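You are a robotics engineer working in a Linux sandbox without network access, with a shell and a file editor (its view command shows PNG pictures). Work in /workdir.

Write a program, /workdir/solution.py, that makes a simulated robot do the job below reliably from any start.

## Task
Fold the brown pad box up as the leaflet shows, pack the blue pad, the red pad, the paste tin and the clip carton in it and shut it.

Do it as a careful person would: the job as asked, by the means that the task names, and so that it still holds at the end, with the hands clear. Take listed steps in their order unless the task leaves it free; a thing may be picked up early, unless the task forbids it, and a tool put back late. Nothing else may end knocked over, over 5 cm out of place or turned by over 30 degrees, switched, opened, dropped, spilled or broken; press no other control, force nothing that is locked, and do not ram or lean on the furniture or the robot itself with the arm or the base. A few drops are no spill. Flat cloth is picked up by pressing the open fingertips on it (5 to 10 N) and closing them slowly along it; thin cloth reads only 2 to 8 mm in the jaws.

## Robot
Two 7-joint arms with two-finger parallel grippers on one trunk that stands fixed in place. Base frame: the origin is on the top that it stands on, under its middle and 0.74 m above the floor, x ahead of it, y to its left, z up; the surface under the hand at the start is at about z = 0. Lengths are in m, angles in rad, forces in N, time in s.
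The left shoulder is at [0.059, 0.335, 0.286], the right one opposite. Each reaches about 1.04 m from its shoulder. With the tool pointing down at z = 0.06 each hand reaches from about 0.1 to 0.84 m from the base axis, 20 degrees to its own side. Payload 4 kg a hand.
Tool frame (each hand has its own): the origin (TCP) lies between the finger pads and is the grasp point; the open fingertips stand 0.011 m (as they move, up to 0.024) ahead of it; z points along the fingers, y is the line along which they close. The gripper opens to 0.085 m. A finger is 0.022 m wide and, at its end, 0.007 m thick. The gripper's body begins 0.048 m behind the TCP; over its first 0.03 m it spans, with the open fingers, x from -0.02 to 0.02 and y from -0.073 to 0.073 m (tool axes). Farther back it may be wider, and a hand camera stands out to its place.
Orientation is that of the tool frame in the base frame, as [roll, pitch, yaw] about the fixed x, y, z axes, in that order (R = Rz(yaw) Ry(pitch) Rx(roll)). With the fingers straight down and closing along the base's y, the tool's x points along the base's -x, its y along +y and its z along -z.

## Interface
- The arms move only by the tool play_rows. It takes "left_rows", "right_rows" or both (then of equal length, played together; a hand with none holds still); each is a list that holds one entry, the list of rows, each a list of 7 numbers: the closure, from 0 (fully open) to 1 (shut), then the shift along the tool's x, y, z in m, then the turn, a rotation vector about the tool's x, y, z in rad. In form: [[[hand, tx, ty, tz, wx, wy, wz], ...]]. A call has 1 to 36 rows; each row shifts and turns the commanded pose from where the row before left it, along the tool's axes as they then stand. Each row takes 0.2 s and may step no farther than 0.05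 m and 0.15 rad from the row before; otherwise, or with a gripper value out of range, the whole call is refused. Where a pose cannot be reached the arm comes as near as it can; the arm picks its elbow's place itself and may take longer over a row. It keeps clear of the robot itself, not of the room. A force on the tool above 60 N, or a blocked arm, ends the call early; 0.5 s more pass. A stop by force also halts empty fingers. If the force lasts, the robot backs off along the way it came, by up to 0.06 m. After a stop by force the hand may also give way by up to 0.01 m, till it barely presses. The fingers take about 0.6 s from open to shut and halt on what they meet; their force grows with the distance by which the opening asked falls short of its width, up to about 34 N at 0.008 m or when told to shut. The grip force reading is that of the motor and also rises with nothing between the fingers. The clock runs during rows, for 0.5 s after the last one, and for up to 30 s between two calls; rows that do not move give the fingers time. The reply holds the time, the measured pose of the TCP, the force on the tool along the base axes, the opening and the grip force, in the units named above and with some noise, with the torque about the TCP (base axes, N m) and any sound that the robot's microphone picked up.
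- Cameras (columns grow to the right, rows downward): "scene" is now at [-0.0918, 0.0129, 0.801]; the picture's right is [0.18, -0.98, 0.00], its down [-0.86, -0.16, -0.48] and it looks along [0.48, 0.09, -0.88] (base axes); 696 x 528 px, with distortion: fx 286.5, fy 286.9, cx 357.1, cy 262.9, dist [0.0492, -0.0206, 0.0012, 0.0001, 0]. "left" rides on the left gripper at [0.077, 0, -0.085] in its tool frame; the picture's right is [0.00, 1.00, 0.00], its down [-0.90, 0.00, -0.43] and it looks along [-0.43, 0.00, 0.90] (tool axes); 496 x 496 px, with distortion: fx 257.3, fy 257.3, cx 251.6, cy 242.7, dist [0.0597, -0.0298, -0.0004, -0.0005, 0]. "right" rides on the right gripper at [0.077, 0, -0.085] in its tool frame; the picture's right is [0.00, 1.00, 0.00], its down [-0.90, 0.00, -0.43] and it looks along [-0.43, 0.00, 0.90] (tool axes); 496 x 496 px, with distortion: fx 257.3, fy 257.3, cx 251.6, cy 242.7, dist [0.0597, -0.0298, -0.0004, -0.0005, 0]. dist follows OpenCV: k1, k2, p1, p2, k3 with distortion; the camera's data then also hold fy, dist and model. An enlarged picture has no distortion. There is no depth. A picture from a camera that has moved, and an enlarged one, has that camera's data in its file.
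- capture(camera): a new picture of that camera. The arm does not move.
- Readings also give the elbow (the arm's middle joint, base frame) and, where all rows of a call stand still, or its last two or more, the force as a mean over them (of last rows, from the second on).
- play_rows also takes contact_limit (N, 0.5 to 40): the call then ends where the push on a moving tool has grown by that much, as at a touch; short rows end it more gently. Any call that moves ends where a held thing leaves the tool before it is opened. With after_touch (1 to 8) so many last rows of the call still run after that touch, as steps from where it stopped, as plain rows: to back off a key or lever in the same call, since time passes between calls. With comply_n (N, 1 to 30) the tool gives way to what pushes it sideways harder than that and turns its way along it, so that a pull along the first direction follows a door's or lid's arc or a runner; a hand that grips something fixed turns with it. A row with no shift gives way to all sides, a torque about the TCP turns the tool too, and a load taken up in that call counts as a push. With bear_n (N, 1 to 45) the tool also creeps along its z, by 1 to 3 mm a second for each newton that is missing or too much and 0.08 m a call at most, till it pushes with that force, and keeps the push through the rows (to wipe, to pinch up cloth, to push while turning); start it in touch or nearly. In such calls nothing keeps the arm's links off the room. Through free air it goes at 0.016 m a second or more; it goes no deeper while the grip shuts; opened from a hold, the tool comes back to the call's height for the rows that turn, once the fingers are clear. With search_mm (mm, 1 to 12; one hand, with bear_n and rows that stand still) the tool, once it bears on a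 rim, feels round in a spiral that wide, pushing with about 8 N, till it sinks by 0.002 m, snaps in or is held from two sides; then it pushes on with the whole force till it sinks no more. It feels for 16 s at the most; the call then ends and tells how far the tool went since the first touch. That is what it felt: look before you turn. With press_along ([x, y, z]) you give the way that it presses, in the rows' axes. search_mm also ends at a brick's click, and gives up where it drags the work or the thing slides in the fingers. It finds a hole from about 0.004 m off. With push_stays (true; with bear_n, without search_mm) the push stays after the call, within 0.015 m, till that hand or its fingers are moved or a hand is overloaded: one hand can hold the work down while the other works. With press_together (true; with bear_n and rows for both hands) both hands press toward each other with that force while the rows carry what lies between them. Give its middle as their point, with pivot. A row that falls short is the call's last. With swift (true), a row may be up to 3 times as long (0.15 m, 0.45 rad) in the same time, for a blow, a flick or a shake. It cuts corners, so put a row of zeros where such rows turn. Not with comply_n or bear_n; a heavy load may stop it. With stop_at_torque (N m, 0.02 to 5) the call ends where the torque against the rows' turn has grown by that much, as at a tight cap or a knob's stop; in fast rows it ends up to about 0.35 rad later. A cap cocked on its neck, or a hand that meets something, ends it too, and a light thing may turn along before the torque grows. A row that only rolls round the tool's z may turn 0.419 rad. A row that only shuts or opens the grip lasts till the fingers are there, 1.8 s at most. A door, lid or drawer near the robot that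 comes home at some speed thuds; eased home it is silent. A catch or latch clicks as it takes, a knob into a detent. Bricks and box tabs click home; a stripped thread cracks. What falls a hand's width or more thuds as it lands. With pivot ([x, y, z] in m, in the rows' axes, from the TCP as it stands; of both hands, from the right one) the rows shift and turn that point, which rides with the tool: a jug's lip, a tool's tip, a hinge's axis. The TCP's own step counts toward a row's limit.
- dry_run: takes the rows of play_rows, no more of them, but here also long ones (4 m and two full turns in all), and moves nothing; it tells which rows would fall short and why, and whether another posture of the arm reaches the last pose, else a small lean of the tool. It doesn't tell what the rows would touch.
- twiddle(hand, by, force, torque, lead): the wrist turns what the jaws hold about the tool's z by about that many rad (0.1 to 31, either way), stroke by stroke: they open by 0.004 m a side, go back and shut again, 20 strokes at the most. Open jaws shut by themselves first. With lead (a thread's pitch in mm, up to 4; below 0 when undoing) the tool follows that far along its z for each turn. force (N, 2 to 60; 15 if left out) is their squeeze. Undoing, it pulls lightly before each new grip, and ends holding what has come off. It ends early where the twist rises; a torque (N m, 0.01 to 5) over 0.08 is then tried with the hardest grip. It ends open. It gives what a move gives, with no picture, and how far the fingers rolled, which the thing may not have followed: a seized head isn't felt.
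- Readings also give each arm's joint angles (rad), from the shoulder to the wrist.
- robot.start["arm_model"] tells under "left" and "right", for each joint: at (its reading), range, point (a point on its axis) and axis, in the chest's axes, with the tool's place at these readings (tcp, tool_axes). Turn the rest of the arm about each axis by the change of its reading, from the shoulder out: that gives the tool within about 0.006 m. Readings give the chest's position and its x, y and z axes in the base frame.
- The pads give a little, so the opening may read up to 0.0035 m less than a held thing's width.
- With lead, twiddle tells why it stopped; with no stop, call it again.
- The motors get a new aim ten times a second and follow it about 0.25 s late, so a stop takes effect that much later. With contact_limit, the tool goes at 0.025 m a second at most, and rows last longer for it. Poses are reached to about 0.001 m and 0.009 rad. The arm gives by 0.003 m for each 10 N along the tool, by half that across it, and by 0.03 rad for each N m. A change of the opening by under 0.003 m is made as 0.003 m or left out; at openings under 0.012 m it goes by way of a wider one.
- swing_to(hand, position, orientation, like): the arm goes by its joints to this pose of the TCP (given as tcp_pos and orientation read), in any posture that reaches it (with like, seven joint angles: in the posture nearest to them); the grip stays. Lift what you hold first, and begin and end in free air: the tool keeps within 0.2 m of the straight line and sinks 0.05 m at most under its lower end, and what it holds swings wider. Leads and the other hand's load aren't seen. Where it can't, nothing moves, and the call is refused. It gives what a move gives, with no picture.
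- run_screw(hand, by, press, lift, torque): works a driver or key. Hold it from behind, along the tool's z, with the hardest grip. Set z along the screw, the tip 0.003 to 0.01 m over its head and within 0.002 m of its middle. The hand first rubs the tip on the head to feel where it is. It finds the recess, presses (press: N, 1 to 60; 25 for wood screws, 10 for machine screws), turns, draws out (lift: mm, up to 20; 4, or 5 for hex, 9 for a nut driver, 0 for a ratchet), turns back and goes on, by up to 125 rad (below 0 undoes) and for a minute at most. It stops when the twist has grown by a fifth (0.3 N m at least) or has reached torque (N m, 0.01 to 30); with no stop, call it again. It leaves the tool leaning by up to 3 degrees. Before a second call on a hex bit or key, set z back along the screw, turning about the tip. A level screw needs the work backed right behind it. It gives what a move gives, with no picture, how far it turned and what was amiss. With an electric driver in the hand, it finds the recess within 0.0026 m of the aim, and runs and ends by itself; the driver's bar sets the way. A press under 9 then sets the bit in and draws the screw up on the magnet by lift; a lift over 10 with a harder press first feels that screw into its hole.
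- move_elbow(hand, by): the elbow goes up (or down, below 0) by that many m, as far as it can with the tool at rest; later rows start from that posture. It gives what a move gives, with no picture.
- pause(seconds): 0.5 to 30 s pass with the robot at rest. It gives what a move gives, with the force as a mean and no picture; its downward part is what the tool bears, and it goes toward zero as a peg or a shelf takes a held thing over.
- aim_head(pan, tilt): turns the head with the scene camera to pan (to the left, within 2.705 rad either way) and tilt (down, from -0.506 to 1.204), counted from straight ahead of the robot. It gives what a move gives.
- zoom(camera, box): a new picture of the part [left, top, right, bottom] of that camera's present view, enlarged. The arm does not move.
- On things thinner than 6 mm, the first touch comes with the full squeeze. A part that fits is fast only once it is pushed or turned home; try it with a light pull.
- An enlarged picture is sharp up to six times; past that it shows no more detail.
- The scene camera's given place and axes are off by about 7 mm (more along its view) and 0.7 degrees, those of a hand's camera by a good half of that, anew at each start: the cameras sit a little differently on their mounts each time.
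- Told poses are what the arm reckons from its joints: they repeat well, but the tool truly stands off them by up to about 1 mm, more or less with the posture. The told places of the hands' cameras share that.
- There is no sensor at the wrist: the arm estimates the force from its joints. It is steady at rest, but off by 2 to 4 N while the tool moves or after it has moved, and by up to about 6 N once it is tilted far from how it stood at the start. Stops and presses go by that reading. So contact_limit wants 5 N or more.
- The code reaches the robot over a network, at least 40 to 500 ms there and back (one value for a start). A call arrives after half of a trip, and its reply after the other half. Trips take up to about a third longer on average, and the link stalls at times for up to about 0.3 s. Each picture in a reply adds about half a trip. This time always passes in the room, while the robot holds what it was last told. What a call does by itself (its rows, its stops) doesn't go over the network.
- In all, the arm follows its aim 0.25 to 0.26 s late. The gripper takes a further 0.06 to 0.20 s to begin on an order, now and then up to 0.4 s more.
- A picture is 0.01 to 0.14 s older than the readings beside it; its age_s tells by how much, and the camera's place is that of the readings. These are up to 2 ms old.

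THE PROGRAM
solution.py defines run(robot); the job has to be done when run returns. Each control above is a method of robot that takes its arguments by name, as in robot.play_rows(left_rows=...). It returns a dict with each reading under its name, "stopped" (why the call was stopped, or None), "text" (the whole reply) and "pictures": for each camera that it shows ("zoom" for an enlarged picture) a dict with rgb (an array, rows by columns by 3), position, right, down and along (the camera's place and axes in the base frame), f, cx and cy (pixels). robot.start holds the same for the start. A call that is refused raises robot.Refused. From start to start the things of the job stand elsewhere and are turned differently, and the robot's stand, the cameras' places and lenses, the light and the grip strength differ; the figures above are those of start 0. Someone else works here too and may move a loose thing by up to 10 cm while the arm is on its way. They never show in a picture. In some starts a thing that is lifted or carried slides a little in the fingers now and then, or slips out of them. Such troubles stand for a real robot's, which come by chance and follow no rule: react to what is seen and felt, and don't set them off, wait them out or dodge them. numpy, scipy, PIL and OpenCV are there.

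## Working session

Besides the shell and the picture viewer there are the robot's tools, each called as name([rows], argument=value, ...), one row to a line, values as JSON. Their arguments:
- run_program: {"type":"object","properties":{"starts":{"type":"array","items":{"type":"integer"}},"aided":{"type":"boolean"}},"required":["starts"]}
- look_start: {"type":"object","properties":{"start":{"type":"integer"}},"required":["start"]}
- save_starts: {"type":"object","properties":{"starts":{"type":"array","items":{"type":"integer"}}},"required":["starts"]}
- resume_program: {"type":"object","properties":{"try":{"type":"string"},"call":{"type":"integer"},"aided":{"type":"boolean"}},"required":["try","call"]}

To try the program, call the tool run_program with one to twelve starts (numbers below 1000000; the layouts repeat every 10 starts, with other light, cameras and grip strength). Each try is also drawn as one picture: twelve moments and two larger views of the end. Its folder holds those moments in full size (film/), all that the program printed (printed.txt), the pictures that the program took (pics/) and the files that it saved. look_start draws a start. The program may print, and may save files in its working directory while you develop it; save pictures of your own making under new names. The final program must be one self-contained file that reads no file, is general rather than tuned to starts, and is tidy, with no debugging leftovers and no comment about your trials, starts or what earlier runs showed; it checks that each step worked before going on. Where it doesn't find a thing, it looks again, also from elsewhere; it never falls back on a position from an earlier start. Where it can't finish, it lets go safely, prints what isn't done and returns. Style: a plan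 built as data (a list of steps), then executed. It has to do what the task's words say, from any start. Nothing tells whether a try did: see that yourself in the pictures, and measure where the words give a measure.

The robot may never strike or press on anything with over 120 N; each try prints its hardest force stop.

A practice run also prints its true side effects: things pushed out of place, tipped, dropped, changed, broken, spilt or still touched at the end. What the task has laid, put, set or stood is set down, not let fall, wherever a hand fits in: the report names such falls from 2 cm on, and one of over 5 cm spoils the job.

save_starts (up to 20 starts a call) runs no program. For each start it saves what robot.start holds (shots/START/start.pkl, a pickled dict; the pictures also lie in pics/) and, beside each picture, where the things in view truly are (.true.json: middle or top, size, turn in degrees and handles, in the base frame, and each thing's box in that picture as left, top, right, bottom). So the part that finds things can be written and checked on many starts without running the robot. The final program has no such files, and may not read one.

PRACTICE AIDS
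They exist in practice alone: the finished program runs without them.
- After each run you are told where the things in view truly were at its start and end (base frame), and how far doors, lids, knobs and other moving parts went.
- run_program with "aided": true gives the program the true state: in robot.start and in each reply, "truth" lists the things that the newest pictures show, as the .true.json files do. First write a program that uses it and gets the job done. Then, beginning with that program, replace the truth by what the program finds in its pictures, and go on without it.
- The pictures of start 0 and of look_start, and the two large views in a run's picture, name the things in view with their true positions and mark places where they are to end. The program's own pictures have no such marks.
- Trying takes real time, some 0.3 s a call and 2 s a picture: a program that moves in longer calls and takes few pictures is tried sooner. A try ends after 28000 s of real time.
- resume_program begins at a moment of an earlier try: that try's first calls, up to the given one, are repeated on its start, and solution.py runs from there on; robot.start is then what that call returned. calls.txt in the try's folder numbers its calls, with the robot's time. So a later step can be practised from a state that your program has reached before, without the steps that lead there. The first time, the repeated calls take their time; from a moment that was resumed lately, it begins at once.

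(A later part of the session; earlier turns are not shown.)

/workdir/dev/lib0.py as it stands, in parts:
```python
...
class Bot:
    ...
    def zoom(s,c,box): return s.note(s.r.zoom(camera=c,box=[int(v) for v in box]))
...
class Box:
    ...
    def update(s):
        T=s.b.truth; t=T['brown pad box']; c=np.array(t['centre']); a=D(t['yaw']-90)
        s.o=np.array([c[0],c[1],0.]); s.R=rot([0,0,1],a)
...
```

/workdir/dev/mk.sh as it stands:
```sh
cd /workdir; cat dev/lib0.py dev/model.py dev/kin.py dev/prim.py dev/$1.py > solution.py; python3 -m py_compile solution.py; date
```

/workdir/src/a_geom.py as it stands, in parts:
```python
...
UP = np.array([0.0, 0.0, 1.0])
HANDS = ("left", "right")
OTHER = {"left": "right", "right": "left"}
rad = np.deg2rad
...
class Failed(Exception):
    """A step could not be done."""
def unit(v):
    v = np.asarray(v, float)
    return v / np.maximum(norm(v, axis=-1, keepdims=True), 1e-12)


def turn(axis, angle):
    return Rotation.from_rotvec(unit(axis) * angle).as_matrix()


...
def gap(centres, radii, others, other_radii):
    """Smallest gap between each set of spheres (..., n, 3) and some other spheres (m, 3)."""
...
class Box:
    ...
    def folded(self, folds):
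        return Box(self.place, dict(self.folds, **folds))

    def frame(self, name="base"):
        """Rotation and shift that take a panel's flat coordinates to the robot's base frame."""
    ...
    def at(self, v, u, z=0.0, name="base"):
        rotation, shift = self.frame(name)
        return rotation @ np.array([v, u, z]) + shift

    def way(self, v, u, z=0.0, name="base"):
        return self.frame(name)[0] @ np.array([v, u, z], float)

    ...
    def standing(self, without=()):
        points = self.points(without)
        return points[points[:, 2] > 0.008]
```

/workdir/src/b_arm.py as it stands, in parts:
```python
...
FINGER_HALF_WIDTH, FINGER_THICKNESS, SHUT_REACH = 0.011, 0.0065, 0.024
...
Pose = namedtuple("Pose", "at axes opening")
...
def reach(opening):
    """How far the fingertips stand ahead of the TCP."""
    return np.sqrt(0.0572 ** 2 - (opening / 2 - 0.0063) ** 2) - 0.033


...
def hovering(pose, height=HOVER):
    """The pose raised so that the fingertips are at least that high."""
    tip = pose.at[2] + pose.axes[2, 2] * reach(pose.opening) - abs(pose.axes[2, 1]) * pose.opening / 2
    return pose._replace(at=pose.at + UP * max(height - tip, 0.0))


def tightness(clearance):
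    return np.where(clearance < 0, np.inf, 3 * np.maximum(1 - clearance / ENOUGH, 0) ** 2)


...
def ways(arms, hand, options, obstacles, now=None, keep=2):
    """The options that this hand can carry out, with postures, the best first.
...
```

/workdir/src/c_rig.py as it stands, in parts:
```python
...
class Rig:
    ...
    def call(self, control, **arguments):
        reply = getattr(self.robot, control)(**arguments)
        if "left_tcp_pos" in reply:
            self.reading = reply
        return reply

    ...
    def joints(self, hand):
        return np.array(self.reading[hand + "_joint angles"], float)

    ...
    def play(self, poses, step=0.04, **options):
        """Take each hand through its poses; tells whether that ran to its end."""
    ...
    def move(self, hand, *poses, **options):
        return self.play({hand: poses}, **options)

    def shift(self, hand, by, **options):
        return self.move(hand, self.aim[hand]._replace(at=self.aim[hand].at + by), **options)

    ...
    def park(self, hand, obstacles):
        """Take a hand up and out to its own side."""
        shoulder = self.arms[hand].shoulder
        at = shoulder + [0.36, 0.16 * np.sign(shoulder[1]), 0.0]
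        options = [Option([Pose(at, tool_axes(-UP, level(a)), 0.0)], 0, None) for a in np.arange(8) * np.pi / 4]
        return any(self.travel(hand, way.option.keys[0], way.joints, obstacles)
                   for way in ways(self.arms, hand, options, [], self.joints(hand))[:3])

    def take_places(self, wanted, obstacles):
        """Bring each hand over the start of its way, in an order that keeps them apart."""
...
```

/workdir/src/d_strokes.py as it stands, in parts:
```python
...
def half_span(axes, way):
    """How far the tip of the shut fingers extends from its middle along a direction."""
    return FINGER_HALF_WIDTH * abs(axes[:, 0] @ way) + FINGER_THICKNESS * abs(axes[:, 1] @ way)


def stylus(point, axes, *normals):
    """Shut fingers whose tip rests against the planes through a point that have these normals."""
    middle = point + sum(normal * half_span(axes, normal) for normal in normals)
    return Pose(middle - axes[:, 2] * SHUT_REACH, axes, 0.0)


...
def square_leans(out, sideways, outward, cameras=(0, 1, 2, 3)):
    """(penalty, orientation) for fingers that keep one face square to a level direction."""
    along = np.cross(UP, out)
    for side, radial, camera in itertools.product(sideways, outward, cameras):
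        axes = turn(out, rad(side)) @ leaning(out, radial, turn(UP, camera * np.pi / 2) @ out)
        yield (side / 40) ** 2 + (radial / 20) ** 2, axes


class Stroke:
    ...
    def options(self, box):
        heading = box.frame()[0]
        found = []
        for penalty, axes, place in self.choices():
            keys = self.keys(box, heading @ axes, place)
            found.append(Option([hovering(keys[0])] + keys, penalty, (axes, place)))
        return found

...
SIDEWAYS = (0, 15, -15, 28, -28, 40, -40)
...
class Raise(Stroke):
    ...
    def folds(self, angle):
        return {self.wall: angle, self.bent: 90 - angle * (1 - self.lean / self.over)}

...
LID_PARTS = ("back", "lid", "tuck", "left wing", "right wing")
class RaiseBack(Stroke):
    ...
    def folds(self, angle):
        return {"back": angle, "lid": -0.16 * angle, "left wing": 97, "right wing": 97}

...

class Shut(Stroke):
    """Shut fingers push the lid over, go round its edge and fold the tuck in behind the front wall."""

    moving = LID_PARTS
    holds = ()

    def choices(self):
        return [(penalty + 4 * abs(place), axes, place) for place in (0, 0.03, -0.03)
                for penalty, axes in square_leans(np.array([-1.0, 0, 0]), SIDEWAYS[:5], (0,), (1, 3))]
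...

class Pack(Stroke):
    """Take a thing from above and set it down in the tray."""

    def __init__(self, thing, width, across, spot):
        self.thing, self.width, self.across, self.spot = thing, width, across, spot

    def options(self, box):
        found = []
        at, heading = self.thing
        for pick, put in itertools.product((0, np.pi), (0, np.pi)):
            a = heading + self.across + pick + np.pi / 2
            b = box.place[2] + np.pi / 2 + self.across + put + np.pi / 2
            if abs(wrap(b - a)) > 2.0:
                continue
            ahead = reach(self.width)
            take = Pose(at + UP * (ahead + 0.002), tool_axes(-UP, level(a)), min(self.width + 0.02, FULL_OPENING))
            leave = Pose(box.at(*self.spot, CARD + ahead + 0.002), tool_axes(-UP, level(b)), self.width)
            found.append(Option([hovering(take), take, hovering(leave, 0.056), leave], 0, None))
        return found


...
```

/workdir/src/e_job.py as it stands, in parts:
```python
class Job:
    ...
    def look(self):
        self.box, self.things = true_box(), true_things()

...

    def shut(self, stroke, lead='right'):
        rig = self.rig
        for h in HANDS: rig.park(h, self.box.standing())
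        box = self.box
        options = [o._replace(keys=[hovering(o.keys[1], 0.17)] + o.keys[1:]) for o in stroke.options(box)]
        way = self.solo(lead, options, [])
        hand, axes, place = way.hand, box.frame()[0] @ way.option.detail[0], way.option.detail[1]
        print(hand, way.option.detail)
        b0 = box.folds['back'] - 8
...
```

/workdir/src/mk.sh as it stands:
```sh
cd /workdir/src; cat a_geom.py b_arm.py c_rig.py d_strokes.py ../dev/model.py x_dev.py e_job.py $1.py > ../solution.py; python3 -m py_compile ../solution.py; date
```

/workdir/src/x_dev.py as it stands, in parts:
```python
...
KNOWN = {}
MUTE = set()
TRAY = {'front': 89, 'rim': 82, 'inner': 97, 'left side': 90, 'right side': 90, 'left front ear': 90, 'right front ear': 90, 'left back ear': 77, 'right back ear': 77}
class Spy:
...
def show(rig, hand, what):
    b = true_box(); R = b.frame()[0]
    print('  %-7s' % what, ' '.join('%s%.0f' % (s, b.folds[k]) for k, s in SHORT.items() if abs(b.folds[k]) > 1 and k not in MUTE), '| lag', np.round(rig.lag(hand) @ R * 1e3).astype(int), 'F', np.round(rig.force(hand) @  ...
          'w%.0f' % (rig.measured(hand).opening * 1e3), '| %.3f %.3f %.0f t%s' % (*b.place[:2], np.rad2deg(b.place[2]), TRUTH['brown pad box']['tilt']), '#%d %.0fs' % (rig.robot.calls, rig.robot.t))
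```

resume_program(try="032_start0", call=259, aided=true)

```text
start 0: the program ran to its end; ended at 738 s after 133 calls; force stops 0; side effects: none; picture: runs/036_start0/film.png
truly, at the start (base frame, m): brown pad box middle [0.308, -0.007, 0.002], turned 77.0 degrees; blue pad middle [0.428, 0.268, 0.021], turned 95.0 degrees; brown pad box inside top [0.307, -0.006, 0.003], turned 77.0 degrees; red pad middle [0.351, 0.264, 0.021], turned 90.0 degrees; paste tin middle [0.272, 0.261, 0.023], turned 101.0 degrees; clip carton middle [0.197, 0.257, 0.023], turned 97.0 degrees; brown pad box front wall middle [0.392, -0.026, 0.002], turned to -0.0 degrees (shut 90.0, open 0.0); brown pad box wall top middle [0.416, -0.032, 0.002], turned to -0.0 degrees (shut 90.0, open 0.0); brown pad box inner wall middle [0.44, -0.038, 0.002], turned to -0.0 degrees (shut 90.0, open 0.0); brown pad box right front ear middle [0.426, 0.11, 0.002], turned to -0.0 degrees (shut 90.0, open 0.0); brown pad box left front ear middle [0.362, -0.164, 0.002], turned to -0.0 degrees (shut 90.0, open 0.0); brown pad box right side middle [0.341, 0.13, 0.002], turned to 0.0 degrees (shut 90.0, open 0.0); brown pad box back wall middle [0.225, 0.013, 0.002], turned to -0.0 degrees (shut 90.0, open 0.0); brown pad box left side middle [0.276, -0.143, 0.002], turned to 0.0 degrees (shut 90.0, open 0.0); brown pad box right back ear middle [0.258, 0.15, 0.002], turned to 0.0 degrees (shut 90.0, open 0.0); brown pad box left back ear middle [0.193, -0.124, 0.002], turned to 0.0 degrees (shut 90.0, open 0.0)
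truly, at the end (base frame, m): brown pad box middle [0.456, -0.017, 0.002], turned 94.0 degrees; blue pad middle [0.432, -0.07, 0.012], turned 94.0 degrees; brown pad box inside top [0.454, -0.017, 0.003], turned 94.0 degrees; red pad middle [0.425, 0.033, 0.012], turned 94.0 degrees; paste tin middle [0.474, 0.039, 0.014], turned 95.0 degrees; clip carton middle [0.478, -0.048, 0.014], turned 93.0 degrees; beige shorts middle [0.222, -0.629, 0.036], its own corners (two of the hem, then the upper outer ends) [[0.272, -0.641, 0.001], [0.266, -0.524, 0.001], [0.156, -0.511, 0.004], [0.134, -0.66, 0.002]], the middle of its top edge [0.202, -0.553, 0.001], 17% lying open; pad kit board middle [0.312, 0.263, 0.006], turned 92.0 degrees; brown pad box left lid wing middle [0.309, -0.139, 0.056], turned to 97.3 degrees (shut 90.0, open 0.0); brown pad box left side middle [0.464, -0.137, 0.023], turned to 88.5 degrees (shut 90.0, open 0.0)
truly, parts that move: brown pad box front wall turns from 90 (shut) to 0 (open) degrees: -0 at the start, -0 to -0 on the way, -0 at the end; brown pad box wall top turns from 90 (shut) to 0 (open) degrees: -0 at the start, -0 to 82.3 on the way, 80.8 at the end; brown pad box inner wall turns from 90 (shut) to 0 (open) degrees: -0 at the start, -0 to 98.1 on the way, 98.1 at the end; brown pad box right front ear turns from 90 (shut) to 0 (open) degrees: -0 at the start, -0 to -0 on the way, -0 at the end; brown pad box left front ear turns from 90 (shut) to 0 (open) degrees: -0 at the start, -0 to -0 on the way, -0 at the end; brown pad box right side turns from 90 (shut) to 0 (open) degrees: 0 at the start, 0 to 89.8 on the way, 88.5 at the end; brown pad box back wall turns from 90 (shut) to 0 (open) degrees: -0 at the start, -0.2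 to 82.5 on the way, 20.1 at the end; brown pad box left side turns from 90 (shut) to 0 (open) degrees: 0 at the start, 0 to 89.9 on the way, 88.5 at the end
 4 t0 #100 646s
  L20     B21 L4 T41 lbe78 rbe77 lW97 rW97 | lag [1 0 0] F [-1 -1  0] w0 | 0.456 -0.017 4 t0 #101 648s
  L45     B21 L4 T41 lbe78 rbe77 lW97 rW97 | lag [ 1  0 -1] F [ 0 -1 -1] w0 | 0.456 -0.017 4 t0 #102 650s
  L62     B21 L4 T41 lbe78 rbe77 lW97 rW97 | lag [ 0 -1 -1] F [-1 -1 -1] w0 | 0.456 -0.017 4 t0 #103 651s
  round   B21 L4 T41 lbe78 rbe77 lW97 rW97 | lag [ 0  0 -1] F [-1 -1 -1] w0 | 0.456 -0.017 4 t0 #104 654s
stop 0.1947147595172987 [ 0.393  0.453 -0.8  ] [0.022 0.014]
  stop    B21 L4 T41 lbe78 rbe77 lW97 rW97 | lag [0 0 1] F [-1 -1  0] w0 | 0.456 -0.017 4 t0 #107 665s
  L62T70  B21 L4 T41 lbe78 rbe77 lW97 rW97 | lag [-1  0 -1] F [ 0 -1  0] w0 | 0.456 -0.017 4 t0 #108 670s
  L64T85  B21 L4 T41 lbe78 rbe77 lW97 rW97 | lag [ 0  0 -1] F [ 1 -1  0] w0 | 0.456 -0.017 4 t0 #109 671s
  L66T100 B21 L4 T41 lbe78 rbe77 lW97 rW97 | lag [-1  1 -1] F [-1 -1  0] w0 | 0.456 -0.017 4 t0 #110 672s
  L70T102 B21 L4 T41 lbe78 rbe77 lW97 rW97 | lag [0 0 0] F [-1  0  0] w0 | 0.456 -0.017 4 t0 #111 674s
  L74T102 B21 L4 T41 lbe78 rbe77 lW97 rW97 | lag [-1  0 -1] F [-1  0 -1] w0 | 0.456 -0.017 4 t0 #112 675s
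  L78T100 B21 L4 T41 lbe78 rbe77 lW97 rW97 | lag [-1  1 -1] F [ 0 -1 -1] w0 | 0.456 -0.017 4 t0 #113 676s
  L80T96  B20 L4 T41 lbe78 rbe77 lW97 rW97 | lag [-1  0  0] F [-1 -1  1] w0 | 0.456 -0.017 4 t0 #114 678s
  let go  B20 L4 T41 lbe78 rbe78 lW97 rW97 | lag [-1  0 -1] F [-1 -1  0] w0 | 0.456 -0.017 4 t0 #115 679s
  up      B20 L4 T41 lbe78 rbe78 lW97 rW97 | lag [-1  0  0] F [ 0  0 -1] w0 | 0.456 -0.017 4 t0 #116 680s
  z0.012  B20 L4 T41 lbe78 rbe78 lW97 rW97 | lag [-1  0  0] F [-1 -1  1] w0 | 0.456 -0.017 4 t0 #118 683s
  z0.006  B20 L4 T41 lbe78 rbe78 lW97 rW97 | lag [-1  0  0] F [ 0 -2  0] w0 | 0.456 -0.017 4 t0 #119 684s
  z0.000  B20 L4 T41 lbe78 rbe78 lW97 rW97 | lag [-1  0 -1] F [-1 -1 -1] w0 | 0.456 -0.017 4 t0 #120 685s
  z-0.003 B20 L4 T41 lbe78 rbe78 lW97 rW97 | lag [-1  0 -1] F [-1 -2  0] w0 | 0.456 -0.017 4 t0 #121 686s
  up      B20 L4 T41 lbe78 rbe78 lW97 rW97 | lag [-1  0  0] F [-1 -1 -1] w0 | 0.456 -0.017 4 t0 #122 688s
  off     B20 L4 T41 lbe78 rbe78 lW97 rW97 | lag [0 0 0] F [2 0 0] w0 | 0.456 -0.017 4 t0 #123 690s
  wait    B20 L4 T41 lbe78 rbe78 lW97 rW97 | lag [-1  0  0] F [-1 -1 -1] w0 | 0.456 -0.017 4 t0 #124 701s
  wait    B20 L4 T41 lbe78 rbe78 lW97 rW97 | lag [-1  0  0] F [-1 -1 -1] w0 | 0.456 -0.017 4 t0 #125 712s
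  wait    B20 L4 T41 lbe78 rbe78 lW97 rW97 | lag [-1  0  0] F [-1 -1 -1] w0 | 0.456 -0.017 4 t0 #126 722s
```

```bash
cd /workdir; head -24 runs/036_start0/printed.txt | cut -c1-150
```

```text
Crease tuck plan 3.2s ['0.8', '0.9', '0.9', '1.1']
   left z[ 0.  0. -1.] x[-1.  0.  0.] 0.075 c0.2 right z[-0.26  0.   -0.97] x[ 1.   0.  -0.3] (-0.16, -0.04) c0.2
  held    lbe77 rbe76 lW97 rW97 | lag [ 0  0 15] F [-5 -5 41] w0 | 0.389 -0.028 0 t0 #16 483s
  touch   lbe77 rbe76 lW97 rW97 | lag [-12   0   3] F [-17   0   6] w0 | 0.391 -0.026 1 t0 #17 485s
  a2      T2 lbe77 rbe76 lW97 rW97 | lag [-11   0  -1] F [-17   0   1] w0 | 0.393 -0.024 2 t0 #18 486s
  a3      T3 lbe77 rbe76 lW97 rW97 | lag [-12   0  -1] F [-20   0   1] w0 | 0.394 -0.024 2 t0 #19 488s
  a15     T13 lbe77 rbe76 lW97 rW97 | lag [-12   0  -2] F [-17  -3  -2] w0 | 0.395 -0.023 2 t0 #20 489s
  a33     T31 lbe77 rbe76 lW97 rW97 | lag [-13   1   0] F [-19   1   3] w0 | 0.396 -0.021 3 t0 #21 490s
  lifted  T60 lbe77 rbe76 lW97 rW97 | lag [-7  0  3] F [-12   0   5] w0 | 0.396 -0.021 3 t0 #22 492s
  free    T27 lbe77 rbe76 lW97 rW97 | lag [0 0 0] F [ 1 -1  2] w0 | 0.396 -0.021 3 t0 #23 493s
  over    T82 lbe77 rbe76 lW97 rW97 | lag [-3  0  2] F [-5  1  2] w0 | 0.396 -0.021 3 t0 #24 496s
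  rest    T41 lbe77 rbe76 lW97 rW97 | lag [0 0 0] F [ 0 -1  0] w0 | 0.396 -0.021 3 t0 #26 500s
RaiseBack back plan 3.1s ['2.8', '2.8', '3.0', '3.1']
   left z[ 0.42  0.   -0.91] x[-0.9  0.  -0.4] 1 c1.8 right z[-0.26  0.   -0.97] x[ 1.   0.  -0.3] (-0.04, -0.035) c0.3
  held    T41 lbe77 rbe76 lW97 rW97 | lag [ 0  0 14] F [-6 -6 31] w0 | 0.394 -0.021 2 t0 #36 516s
  round   T41 lbe77 rbe76 lW97 rW97 | lag [0 1 0] F [0 1 0] w46 | 0.394 -0.021 2 t0 #37 518s
  pinched T41 lbe77 rbe76 lW97 rW97 | lag [1 0 0] F [ 2 -1  1] w3 | 0.394 -0.021 2 t0 #38 520s
  F25     B20 L2 T41 lbe78 rbe77 lW97 rW97 | lag [ 1  0 -3] F [  2  -2 -11] w3 | 0.394 -0.021 2 t0 #39 521s
  F50     B26 L20 T41 lbe79 rbe79 lW95 rW97 | lag [1 2 0] F [  2   2 -16] w3 | 0.397 -0.019 2 t3 #40 523s
  F75     B64 L2 T41 lbe87 rbe87 lW97 rW97 | lag [1 1 1] F [ -1  -1 -15] w3 | 0.396 -0.019 2 t1 #41 524s
  F100    B82 L5 T41 lbe89 rbe89 lW97 rW97 | lag [0 2 1] F [ -3   3 -12] w3 | 0.399 -0.020 0 t1 #42 525s
  back    B55 L-2 T41 lbe86 rbe86 lW98 rW97 | lag [2 0 1] F [  5   1 -13] w3 | 0.395 -0.019 2 t0 #43 528s
  open    B33 L4 T41 lbe82 rbe82 lW97 rW97 | lag [1 0 1] F [-1 -1  0] w41 | 0.394 -0.019 3 t0 #44 530s
  rest    B33 L4 T41 lbe82 rbe82 lW97 rW97 | lag [0 0 0] F [1 0 1] w41 | 0.395 -0.019 3 t0 #45 530s
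```

```bash
cd /workdir/src; python3 - <<'E'
s=open('d_strokes.py').read()
a=s.index('class Shut(Stroke):'); b=s.index('class Pack(')
s=s[:a]+'''def edge_on(point, axes, toward, normal):
    """Shut fingers that touch a face at a point, with that edge of their tip that lies toward a direction."""
    across = unit(toward - axes[:, 2] * (toward @ axes[:, 2]))
    middle = -across * half_span(axes, across)
    middle = middle + normal * (half_span(axes, normal) - middle @ normal)
    return Pose(point + middle - axes[:, 2] * SHUT_REACH, axes, 0.0)


class Close(Stroke):
    """Shut fingers push the lid up and over from behind, then back the rear wall."""

    moving = LID_PARTS
    ajar = 62

    def choices(self):
        return [(penalty + 4 * abs(place), axes, place) for place in (0, 0.025, -0.025)
                for penalty, axes in square_leans(np.array([-1.0, 0, 0]), SIDEWAYS[:5], (0, 10), (0, 2))]

    @staticmethod
    def behind(box, axes, place, angle, off=0.0):
        """The tip behind the lid, which stands at that angle from flat."""
        box = box.folded({"back": min(angle, 90), "lid": max(angle - 90, 0)})
        ahead = box.way(1, 0)
        if angle < 90:
            return stylus(box.at(-0.2255, place, 0, "lid") - UP * 0.014 - ahead * off, axes, -ahead, UP)
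        spot = box.at(np.interp(angle, (90, 110, 150), (-0.21, -0.205, -0.165)), place, -off, "lid")
        return edge_on(spot, axes, ahead, box.way(0, 0, -1, "lid"))

    @staticmethod
    def backing(box, axes, place, z, off=0.0):
        return stylus(box.at(-0.0655 - off, place, z), axes, box.way(-1, 0), UP)

    def keys(self, box, axes, place):
        start = box.folds["back"] + box.folds["lid"] - 8
        return ([self.behind(box, axes, place, *a) for a in ((start, 0.015), (90,), (90 + self.ajar,))]
                + [self.backing(box, axes, place, 0.028)])

    def stages(self):
        return [{}, {"back": 90}, {"back": 90, "lid": self.ajar}, {"back": 90, "lid": 90}]


class Tuck(Stroke):
    """Shut fingers keep the tray from sliding, then fold the tuck in behind the front wall and press the lid home."""

    moving = LID_PARTS + ("front", "rim", "inner")

    def choices(self):
        return [(penalty / 4 + 4 * abs(place), axes, place) for place in (0, 0.025, -0.025)
                for penalty, axes in square_leans(np.array([1.0, 0, 0]), SIDEWAYS[:5], (25, 32), (0, 1, 3))]

    @staticmethod
    def stopping(box, axes, place, off=0.0):
        return edge_on(box.at(0.0655 + off, place, 0.025), axes, box.way(-1, 0), box.way(1, 0))

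    @staticmethod
    def on_tuck(box, axes, place, lid, tuck, off=0.0):
        box = box.folded({"back": 90, "lid": lid, "tuck": tuck})
        return edge_on(box.at(-0.2425, place, -off, "tuck"), axes, box.way(-1, 0), box.way(0, 0, -1, "tuck"))

    @staticmethod
    def on_lid(box, axes, place, off=0.0):
        return stylus(box.at(0.035, place, 0.046 + off), axes, UP)

    def keys(self, box, axes, place):
        return [self.stopping(box, axes, place), self.on_tuck(box, axes, place, Close.ajar, 45), self.on_lid(box, axes, place)]

    def stages(self):
        return [{}, {}, {}]


'''+s[b:]
open('d_strokes.py','w').write(s)
s=open('e_job.py').read()
a=s.index('    def shut(self, stroke')
s=s[:a]+'''    def shut(self):
        rig, box = self.rig, self.box
        close, tuck = Close(), Tuck()
        rear = [o._replace(keys=[hovering(o.keys[1], 0.17)] + o.keys[1:]) for o in close.options(box)]
        front = tuck.options(box)
        found = []
        for hand in HANDS:
            backs, fronts = ways(rig.arms, hand, rear, [], rig.joints(hand)), ways(rig.arms, OTHER[hand], front, [], rig.joints(OTHER[hand]))
            for a in backs[:40]:
                for b in fronts[:40]:
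                    room = min(gap(a.centres[i], a.radii, b.centres[j], b.radii) for i, j in ((3, 1), (3, 2), (4, 2), (4, 3)))
                    found.append((a.cost + b.cost + tightness(room - 0.01) + 20 * abs(a.option.detail[1] - b.option.detail[1]), a, b, room))
        found.sort(key=lambda f: f[0])
        cost, a, b, room = found[0]
        print(cost, room, *['%s z%s x%s %s c%.1f' % (w.hand, w.option.detail[0][:, 2].round(2), w.option.detail[0][:, 0].round(1), w.option.detail[1], w.cost) for w in (a, b)])
        if not rig.take_places([a, b], box.standing()): raise Failed('places')
        rig.play({w.hand: [w.option.keys[0]] for w in (a, b)})
        A, B = a.hand, b.hand
        pa, pb = [(box.frame()[0] @ w.option.detail[0], w.option.detail[1]) for w in (a, b)]
        start = box.folds['back'] + box.folds['lid'] - 8
        rig.move(B, hovering(tuck.stopping(box, *pb, 0.01)), tuck.stopping(box, *pb, 0.01), tuck.stopping(box, *pb)); show(rig, B, 'stop')
        rig.move(A, close.behind(box, *pa, start, 0.015)); show(rig, A, 'behind')
        for part in ((start, 60), (60, 90), (90, 120), (120, 140), (140, 90 + close.ajar)):
            rig.move(A, *[close.behind(box, *pa, x) for x in np.linspace(*part, 6)]); show(rig, A, 'phi%d' % part[1])
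        self.look(); box = self.box
        t0 = box.folds['tuck']
        over = tuck.on_tuck(box, *pb, close.ajar, t0, 0.012)
        out = tuck.stopping(box, *pb, 0.04)
        rig.move(B, out, out._replace(at=np.append(out.at[:2], over.at[2])), over, tuck.on_tuck(box, *pb, close.ajar + 2, t0 + 10), step=0.015); show(rig, B, 'on tuck')
        rig.move(A, close.behind(box, *pa, 90 + close.ajar, 0.008), close.backing(box, *pa, 0.08, 0.015), close.backing(box, *pa, 0.028, 0.015), step=0.02); show(rig, A, 'off lid')
        rig.move(A, close.backing(box, *pa, 0.028, -0.003), step=0.005); show(rig, A, 'backed')
        for lid, t, off in ((64, 70, -0.002), (65, 85, -0.004), (66, 100, -0.006), (70, 102, -0.007), (74, 102, -0.007), (78, 100, -0.007), (80, 96, -0.006)):
            rig.move(B, tuck.on_tuck(box, *pb, lid, t, off), step=0.004); show(rig, B, 'L%dT%d' % (lid, t))
        rig.shift(B, box.way(0.012, 0, 0.005), step=0.004); show(rig, B, 'let go')
        rig.shift(B, UP * 0.04)
        rig.move(B, tuck.on_lid(box, *pb, 0.035)); show(rig, B, 'up')
        for z in (0.012, 0.006, 0.0, -0.003):
            rig.move(B, tuck.on_lid(box, *pb, z), step=0.004); show(rig, B, 'z%.3f' % z)
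        rig.shift(A, box.way(-0.02, 0), step=0.004); show(rig, A, 'off')
        rig.shift(B, UP * 0.03, step=0.005); show(rig, B, 'up')
        for k in range(3):
            rig.call('pause', seconds=10); show(rig, B, 'wait')
'''
open('e_job.py','w').write(s)
E
cat > m3.py <<'E'
def run(robot):
    KNOWN.update(TRAY); MUTE.update(TRAY); MUTE.update(['left wing', 'right wing']); KNOWN.update({'back': 33, 'lid': 4, 'tuck': 41, 'left wing': 97, 'right wing': 97})
    robot = Spy(robot); robot.capture(camera='scene'); robot.capture(camera='left'); robot.capture(camera='right')
    job = Job(robot)
    job.shut()
    for h in HANDS: job.rig.park(h, job.box.standing())
    robot.zoom(camera='scene', box=[310,170,460,320])
E
sh mk.sh m3; grep -n "paste tin" -B2 ../runs/036_start0/printed.txt | cut -c1-140; sed -n '349,357p' ../runs/036_start0/calls.txt
```

```text
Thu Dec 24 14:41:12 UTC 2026
42-  over    B32 L4 T41 lbe82 rbe82 lW97 rW97 | lag [-1  0  0] F [ 0 -1 -1] w44 | 0.395 -0.022 3 t0 #91 626s
43-  down    B32 L4 T41 lbe82 rbe82 lW97 rW97 | lag [0 0 0] F [-1 -1  1] w44 | 0.395 -0.022 3 t0 #92 628s
44:paste tin [0.022 0.055 0.014] 94.0 0
349 622.2 s pause
350 625.8 s play_rows
351 627.7 s play_rows
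352 628.8 s play_rows
353 630.2 s play_rows
354 631.1 s swing_to
355 635.4 s swing_to
356 640.5 s swing_to
357 641.9 s play_rows
```

resume_program(try="036_start0", call=353, aided=true)

```text
start 0: the program ran to its end; ended at 734 s after 47 calls; force stops 0; side effects: none; picture: runs/037_start0/film.png
truly, at the start (base frame, m): brown pad box middle [0.308, -0.007, 0.002], turned 77.0 degrees; blue pad middle [0.428, 0.268, 0.021], turned 95.0 degrees; brown pad box inside top [0.307, -0.006, 0.003], turned 77.0 degrees; red pad middle [0.351, 0.264, 0.021], turned 90.0 degrees; paste tin middle [0.272, 0.261, 0.023], turned 101.0 degrees; clip carton middle [0.197, 0.257, 0.023], turned 97.0 degrees; brown pad box front wall middle [0.392, -0.026, 0.002], turned to -0.0 degrees (shut 90.0, open 0.0); brown pad box wall top middle [0.416, -0.032, 0.002], turned to -0.0 degrees (shut 90.0, open 0.0); brown pad box inner wall middle [0.44, -0.038, 0.002], turned to -0.0 degrees (shut 90.0, open 0.0); brown pad box right front ear middle [0.426, 0.11, 0.002], turned to -0.0 degrees (shut 90.0, open 0.0); brown pad box left front ear middle [0.362, -0.164, 0.002], turned to -0.0 degrees (shut 90.0, open 0.0); brown pad box right side middle [0.341, 0.13, 0.002], turned to 0.0 degrees (shut 90.0, open 0.0); brown pad box back wall middle [0.225, 0.013, 0.002], turned to -0.0 degrees (shut 90.0, open 0.0); brown pad box left side middle [0.276, -0.143, 0.002], turned to 0.0 degrees (shut 90.0, open 0.0); brown pad box right back ear middle [0.258, 0.15, 0.002], turned to 0.0 degrees (shut 90.0, open 0.0); brown pad box left back ear middle [0.193, -0.124, 0.002], turned to 0.0 degrees (shut 90.0, open 0.0)
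truly, at the end (base frame, m): paste tin middle [0.298, 0.251, 0.023], turned 112.0 degrees; beige shorts middle [0.222, -0.629, 0.036], its own corners (two of the hem, then the upper outer ends) [[0.272, -0.641, 0.001], [0.266, -0.524, 0.001], [0.156, -0.511, 0.004], [0.134, -0.66, 0.002]], the middle of its top edge [0.202, -0.553, 0.001], 17% lying open; pad kit board middle [0.31, 0.275, 0.006], turned 93.0 degrees; brown pad box left lid wing middle [0.33, -0.127, 0.095], turned to 97.2 degrees (shut 90.0, open 0.0); brown pad box left side middle [0.403, -0.137, 0.023], turned to 88.6 degrees (shut 90.0, open 0.0); brown pad box right lid wing middle [0.339, 0.098, 0.095], turned to 97.3 degrees (shut 90.0, open 0.0)
truly, parts that move: brown pad box front wall turns from 90 (shut) to 0 (open) degrees: -0 at the start, -0 to 89.4 on the way, 89.4 at the end; brown pad box wall top turns from 90 (shut) to 0 (open) degrees: -0 at the start, -0 to 82.3 on the way, 81 at the end; brown pad box inner wall turns from 90 (shut) to 0 (open) degrees: -0 at the start, -0 to 98.1 on the way, 98 at the end; brown pad box right front ear turns from 90 (shut) to 0 (open) degrees: -0 at the start, -0 to 89.8 on the way, 89.5 at the end; brown pad box left front ear turns from 90 (shut) to 0 (open) degrees: -0 at the start, -0 to -0 on the way, -0 at the end; brown pad box right side turns from 90 (shut) to 0 (open) degrees: 0 at the start, 0 to 89.8 on the way, 88.6 at the end; brown pad box back wall turns from 90 (shut) to 0 (open) degrees: -0 at the start, -0.2 to 90.6 on the way, 49.7 at the end; brown pad box left side turns from 90 (shut) to 0 (open) degrees: 0 at the start, 0 to 89.9 on the way, 88.6 at the end
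  0.274  1.23   2.128] [1.415 0.148 0.149 1.982 0.137 1.086 1.96 ]
   refused swing_to it found no way there; nothing moved
    room [0.021 0.014] [ 1.534 -0.002  0.298  2.065  0.274  1.23   2.128] [1.475 0.073 0.223 2.024 0.206 1.158 2.044]
  stop    B32 L4 T41 | lag [1 0 0] F [-1 -1  1] w0 | 0.395 -0.022 3 t0 #14 652s
  behind  B32 L4 T41 | lag [0 0 0] F [ 2  0 -1] w0 | 0.395 -0.022 3 t0 #15 654s
  phi60   B32 L8 T41 | lag [0 0 0] F [-2 -2  1] w0 | 0.395 -0.022 3 t0 #16 656s
  phi90   B81 L12 T41 | lag [1 0 0] F [-3 -1  0] w0 | 0.395 -0.022 3 t0 #17 658s
  phi120  B91 L29 T41 | lag [0 1 0] F [-2  0  1] w0 | 0.395 -0.022 3 t0 #18 660s
  phi140  B91 L49 T40 | lag [0 0 1] F [ 0 -1  3] w0 | 0.394 -0.022 3 t0 #19 662s
  phi152  B91 L60 T40 | lag [0 0 1] F [0 0 4] w0 | 0.394 -0.022 3 t0 #20 664s
  on tuck B90 L64 T51 | lag [0 0 0] F [-1  1  2] w0 | 0.394 -0.022 3 t0 #21 667s
  off lid B90 L64 T51 | lag [0 0 0] F [-2  0  0] w0 | 0.394 -0.022 3 t0 #22 669s
  backed  B91 L63 T51 | lag [-2  0  0] F [-5 -2  0] w0 | 0.394 -0.022 3 t0 #23 671s
  L64T70  B90 L65 T61 | lag [3 0 2] F [4 0 3] w0 | 0.394 -0.022 3 t0 #24 672s
  L65T85  B88 L67 T78 | lag [4 0 3] F [6 1 4] w0 | 0.394 -0.022 3 t0 #25 674s
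  L66T100 B87 L68 T96 | lag [4 0 3] F [ 7 -1  2] w0 | 0.394 -0.022 3 t0 #26 675s
  L70T102 B87 L72 T102 | lag [5 0 3] F [6 0 3] w0 | 0.394 -0.022 3 t0 #27 676s
  L74T102 B88 L76 T104 | lag [5 0 2] F [6 1 2] w0 | 0.394 -0.022 3 t0 #28 677s
  L78T100 B88 L79 T104 | lag [4 0 2] F [7 0 2] w0 | 0.394 -0.022 3 t0 #29 678s
  L80T96  B89 L79 T101 | lag [4 0 5] F [ 3 -1  9] w0 | 0.394 -0.022 3 t0 #30 679s
  let go  B89 L77 T96 | lag [ 0 -1  0] F [-2  0  0] w0 | 0.396 -0.022 3 t0 #31 681s
  up      B85 L52 T126 | lag [2 0 1] F [3 1 2] w0 | 0.397 -0.022 3 t0 #33 683s
  z0.012  B76 L43 T64 | lag [0 0 0] F [-1  0  1] w0 | 0.407 -0.021 3 t0 #34 685s
  z0.006  B76 L43 T64 | lag [0 0 0] F [-1  0  1] w0 | 0.407 -0.021 3 t0 #35 686s
  z0.000  B76 L43 T64 | lag [0 0 0] F [-1  0  0] w0 | 0.407 -0.021 3 t0 #36 687s
  z-0.003 B76 L43 T64 | lag [-1  0  0] F [-1  0  1] w0 | 0.407 -0.021 3 t0 #37 688s
  off     B63 L46 T64 | lag [0 0 0] F [ 2 -1  1] w0 | 0.407 -0.021 3 t0 #38 690s
  up      B63 L46 T64 | lag [1 0 0] F [-2 -1 -1] w0 | 0.407 -0.021 3 t0 #39 692s
  wait    B63 L46 T64 | lag [1 0 0] F [-2  0 -1] w0 | 0.407 -0.021 3 t0 #40 702s
  wait    B63 L46 T64 | lag [1 0 0] F [-2  0 -1] w0 | 0.407 -0.021 3 t0 #41 713s
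  wait    B62 L46 T64 | lag [1 0 0] F [-2  0  0] w0 | 0.407 -0.021 3 t0 #42 724s
```

```bash
cd /workdir/src; python3 - <<'E'
s=open('d_strokes.py').read()
s=s.replace("SIDEWAYS[:5], (25, 32), (0, 1, 3))]","SIDEWAYS[:3], (30,), (1, 3))]")
a=s.index("    @staticmethod\n    def on_tuck("); b=s.index("    def keys(self, box, axes, place):\n        return [self.stopping")
s=s[:a]+'''    @staticmethod
    def astride(box, axes, point, front, opening=0.032):
        """Open fingers with the inner edge of the front or the rear one's tip at a point."""
        ahead = axes[:, 1] * np.sign(axes[:, 1] @ box.way(1, 0))
        return Pose(point - ahead * (front - 0.5) * opening - axes[:, 2] * reach(opening), axes, opening)

    def on_tuck(self, box, axes, place, lid, tuck, off=0.0):
        box = box.folded({"back": 90, "lid": lid, "tuck": tuck})
        slant = FINGER_HALF_WIDTH * abs(axes[:, 0] @ box.way(0, 0, 1, "tuck"))
        return self.astride(box, axes, box.at(-0.2425, place, -off - slant, "tuck"), 1)

    def on_lid(self, box, axes, place, off=0.0, lean=0):
        axes = turn(box.way(0, 1), rad(lean - 30)) @ axes
        return self.astride(box, axes, box.at(0.032, place, 0.046 + off + FINGER_HALF_WIDTH * abs(axes[2, 0])), 0)

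'''+s[b:]
s=s.replace("self.on_lid(box, axes, place)]","self.on_lid(box, axes, place, 0, -8)]")
open('d_strokes.py','w').write(s)
s=open('e_job.py').read()
a=s.index("        for lid, t, off in ((64, 70"); b=s.index("        rig.shift(A, box.way(-0.02, 0), step=0.004)")
s=s[:a]+'''        for lid, t, off in ((64, 70, -0.002), (65, 85, -0.004), (66, 98, -0.006), (70, 99, -0.006), (75, 97, -0.006)):
            rig.move(B, tuck.on_tuck(box, *pb, lid, t, off), step=0.004); show(rig, B, 'L%dT%d' % (lid, t))
        for z, lean in ((0.018, 20), (0.012, 10), (0.006, 0), (0.0, -8), (-0.004, -12)):
            rig.move(B, tuck.on_lid(box, *pb, z, lean), step=0.004); show(rig, B, 'z%.3f' % z)
'''+s[b:]
open('e_job.py','w').write(s)
E
sh mk.sh m3
```

```text
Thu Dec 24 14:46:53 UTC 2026
```

resume_program(try="036_start0", call=353, aided=true)

```text
start 0: the program ran to its end; ended at 731 s after 39 calls; force stops 0; side effects: none; picture: runs/038_start0/film.png
truly, at the start (base frame, m): brown pad box middle [0.308, -0.007, 0.002], turned 77.0 degrees; blue pad middle [0.428, 0.268, 0.021], turned 95.0 degrees; brown pad box inside top [0.307, -0.006, 0.003], turned 77.0 degrees; red pad middle [0.351, 0.264, 0.021], turned 90.0 degrees; paste tin middle [0.272, 0.261, 0.023], turned 101.0 degrees; clip carton middle [0.197, 0.257, 0.023], turned 97.0 degrees; brown pad box front wall middle [0.392, -0.026, 0.002], turned to -0.0 degrees (shut 90.0, open 0.0); brown pad box wall top middle [0.416, -0.032, 0.002], turned to -0.0 degrees (shut 90.0, open 0.0); brown pad box inner wall middle [0.44, -0.038, 0.002], turned to -0.0 degrees (shut 90.0, open 0.0); brown pad box right front ear middle [0.426, 0.11, 0.002], turned to -0.0 degrees (shut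 90.0, open 0.0); brown pad box left front ear middle [0.362, -0.164, 0.002], turned to -0.0 degrees (shut 90.0, open 0.0); brown pad box right side middle [0.341, 0.13, 0.002], turned to 0.0 degrees (shut 90.0, open 0.0); brown pad box back wall middle [0.225, 0.013, 0.002], turned to -0.0 degrees (shut 90.0, open 0.0); brown pad box left side middle [0.276, -0.143, 0.002], turned to 0.0 degrees (shut 90.0, open 0.0); brown pad box right back ear middle [0.258, 0.15, 0.002], turned to 0.0 degrees (shut 90.0, open 0.0); brown pad box left back ear middle [0.193, -0.124, 0.002], turned to 0.0 degrees (shut 90.0, open 0.0)
truly, at the end (base frame, m): brown pad box middle [0.397, -0.022, 0.002], turned 93.0 degrees; paste tin middle [0.298, 0.251, 0.023], turned 112.0 degrees; beige shorts middle [0.222, -0.629, 0.036], its own corners (two of the hem, then the upper outer ends) [[0.272, -0.641, 0.001], [0.266, -0.524, 0.001], [0.156, -0.511, 0.004], [0.134, -0.66, 0.002]], the middle of its top edge [0.202, -0.553, 0.001], 17% lying open; pad kit board middle [0.31, 0.275, 0.006], turned 93.0 degrees; brown pad box left lid wing middle [0.338, -0.138, 0.093], turned to 97.1 degrees (shut 90.0, open 0.0); brown pad box left side middle [0.403, -0.141, 0.023], turned to 88.8 degrees (shut 90.0, open 0.0)
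truly, parts that move: brown pad box front wall turns from 90 (shut) to 0 (open) degrees: -0 at the start, -0 to 89.4 on the way, 89.4 at the end; brown pad box wall top turns from 90 (shut) to 0 (open) degrees: -0 at the start, -0 to 81.1 on the way, 81.1 at the end; brown pad box inner wall turns from 90 (shut) to 0 (open) degrees: -0 at the start, -0 to 98.1 on the way, 97.9 at the end; brown pad box right front ear turns from 90 (shut) to 0 (open) degrees: -0 at the start, -0 to 89.8 on the way, 89.5 at the end; brown pad box left front ear turns from 90 (shut) to 0 (open) degrees: -0 at the start, -0 to -0 on the way, -0 at the end; brown pad box right side turns from 90 (shut) to 0 (open) degrees: 0 at the start, 0 to 88.8 on the way, 88.8 at the end; brown pad box back wall turns from 90 (shut) to 0 (open) degrees: -0 at the start, -0 to 90.7 on the way, 83 at the end; brown pad box left side turns from 90 (shut) to 0 (open) degrees: 0 at the start, 0 to 88.8 on the way, 88.8 at the end
1.383023255284565 0.03377581298351288 left z[ 0.17  0.   -0.98] x[-1.   0.  -0.2] 0 c0.5 right z[-0.5   0.   -0.87] x[-0. -1.  0.] 0 c0.9
   swing off like by 0.25 [ 0.951 -0.005 -0.586  2.426  0.29   0.857  0.597] [ 1.202 -0.011 -0.342  2.431  0.288  0.858  0.597]
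  stop    B32 L4 T41 | lag [0 0 0] F [ 1 -1  0] w0 | 0.394 -0.022 3 t0 #9 648s
  behind  B32 L4 T41 | lag [0 0 0] F [ 0  0 -1] w0 | 0.394 -0.022 3 t0 #10 650s
  phi60   B32 L8 T41 | lag [1 0 0] F [-2  0  0] w0 | 0.394 -0.022 3 t0 #11 652s
  phi90   B82 L13 T41 | lag [1 0 0] F [-1  0  0] w0 | 0.394 -0.022 3 t0 #12 654s
  phi120  B91 L29 T41 | lag [0 0 1] F [-3 -3  3] w0 | 0.394 -0.022 3 t0 #13 656s
  phi140  B91 L50 T40 | lag [1 0 1] F [-1 -1  3] w0 | 0.394 -0.022 3 t0 #14 658s
  phi152  B83 L67 T6 | lag [0 0 5] F [-1 -1 10] w0 | 0.394 -0.022 3 t0 #15 660s
  on tuck B88 L65 T30 | lag [0 0 0] F [-2  0  1] w32 | 0.394 -0.023 3 t0 #16 664s
  off lid B88 L65 T31 | lag [1 1 0] F [-2 -1 -1] w0 | 0.394 -0.023 3 t0 #17 666s
  backed  B91 L62 T33 | lag [-1  0  0] F [-3  0  2] w0 | 0.395 -0.022 3 t0 #18 668s
  L64T70  B91 L71 T34 | lag [0 0 0] F [ 0 -1  2] w32 | 0.395 -0.022 3 t0 #19 670s
  L65T85  B91 L75 T34 | lag [0 0 0] F [ 1 -1  1] w32 | 0.395 -0.022 3 t0 #20 671s
  L66T98  B91 L76 T33 | lag [-1  0  0] F [0 0 1] w32 | 0.395 -0.022 3 t0 #21 672s
  L70T99  B91 L81 T33 | lag [0 0 0] F [0 0 2] w32 | 0.396 -0.022 3 t0 #22 673s
  L75T97  B91 L85 T32 | lag [0 1 0] F [-3 -1  1] w32 | 0.397 -0.022 3 t0 #23 674s
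  z0.018  B90 L85 T29 | lag [0 1 0] F [ 2 -1  0] w32 | 0.397 -0.022 3 t0 #24 676s
  z0.012  B91 L85 T29 | lag [0 1 0] F [-1 -1  1] w32 | 0.397 -0.022 3 t0 #25 677s
  z0.006  B91 L85 T29 | lag [-1  0  0] F [-1  0  2] w32 | 0.397 -0.022 3 t0 #26 678s
  z0.000  B91 L87 T16 | lag [0 1 4] F [-1 -2  7] w32 | 0.397 -0.022 3 t0 #27 680s
  z-0.004 B91 L87 T12 | lag [-2  1  6] F [-5 -3 14] w34 | 0.397 -0.022 3 t0 #28 680s
  off     B91 L87 T12 | lag [1 0 0] F [2 0 0] w0 | 0.397 -0.022 3 t0 #29 682s
  up      B88 L77 T23 | lag [-1  1  0] F [-1 -2 -1] w32 | 0.397 -0.022 3 t0 #30 684s
  wait    B87 L77 T23 | lag [-1  1 -1] F [-1 -2 -1] w32 | 0.397 -0.022 3 t0 #31 695s
  wait    B87 L77 T23 | lag [-1  1 -1] F [ 0 -2 -1] w32 | 0.397 -0.022 3 t0 #32 706s
  wait    B87 L77 T23 | lag [-1  1 -1] F [-1 -2 -1] w32 | 0.397 -0.022 3 t0 #33 716s
```

```bash
cd /workdir/src; python3 - <<'E'
s=open('e_job.py').read()
s=s.replace("""show(rig, A, 'phi%d' % part[1])
""","""show(rig, A, 'phi%d' % part[1])
            if part[1] == 120: rig.move(B, tuck.stopping(box, *pb, 0.06))
""").replace("out = tuck.stopping(box, *pb, 0.04)","out = tuck.stopping(box, *pb, 0.06)")
s=s.replace("""        rig.shift(B, UP * 0.03, step=0.005); show(rig, B, 'up')
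""","""        rig.shift(B, UP * 0.03, step=0.005); show(rig, B, 'up'); rig.shift(B, UP * 0.08)
""")
open('e_job.py','w').write(s)
E
sh mk.sh m3
```

```text
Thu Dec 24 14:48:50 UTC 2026
```

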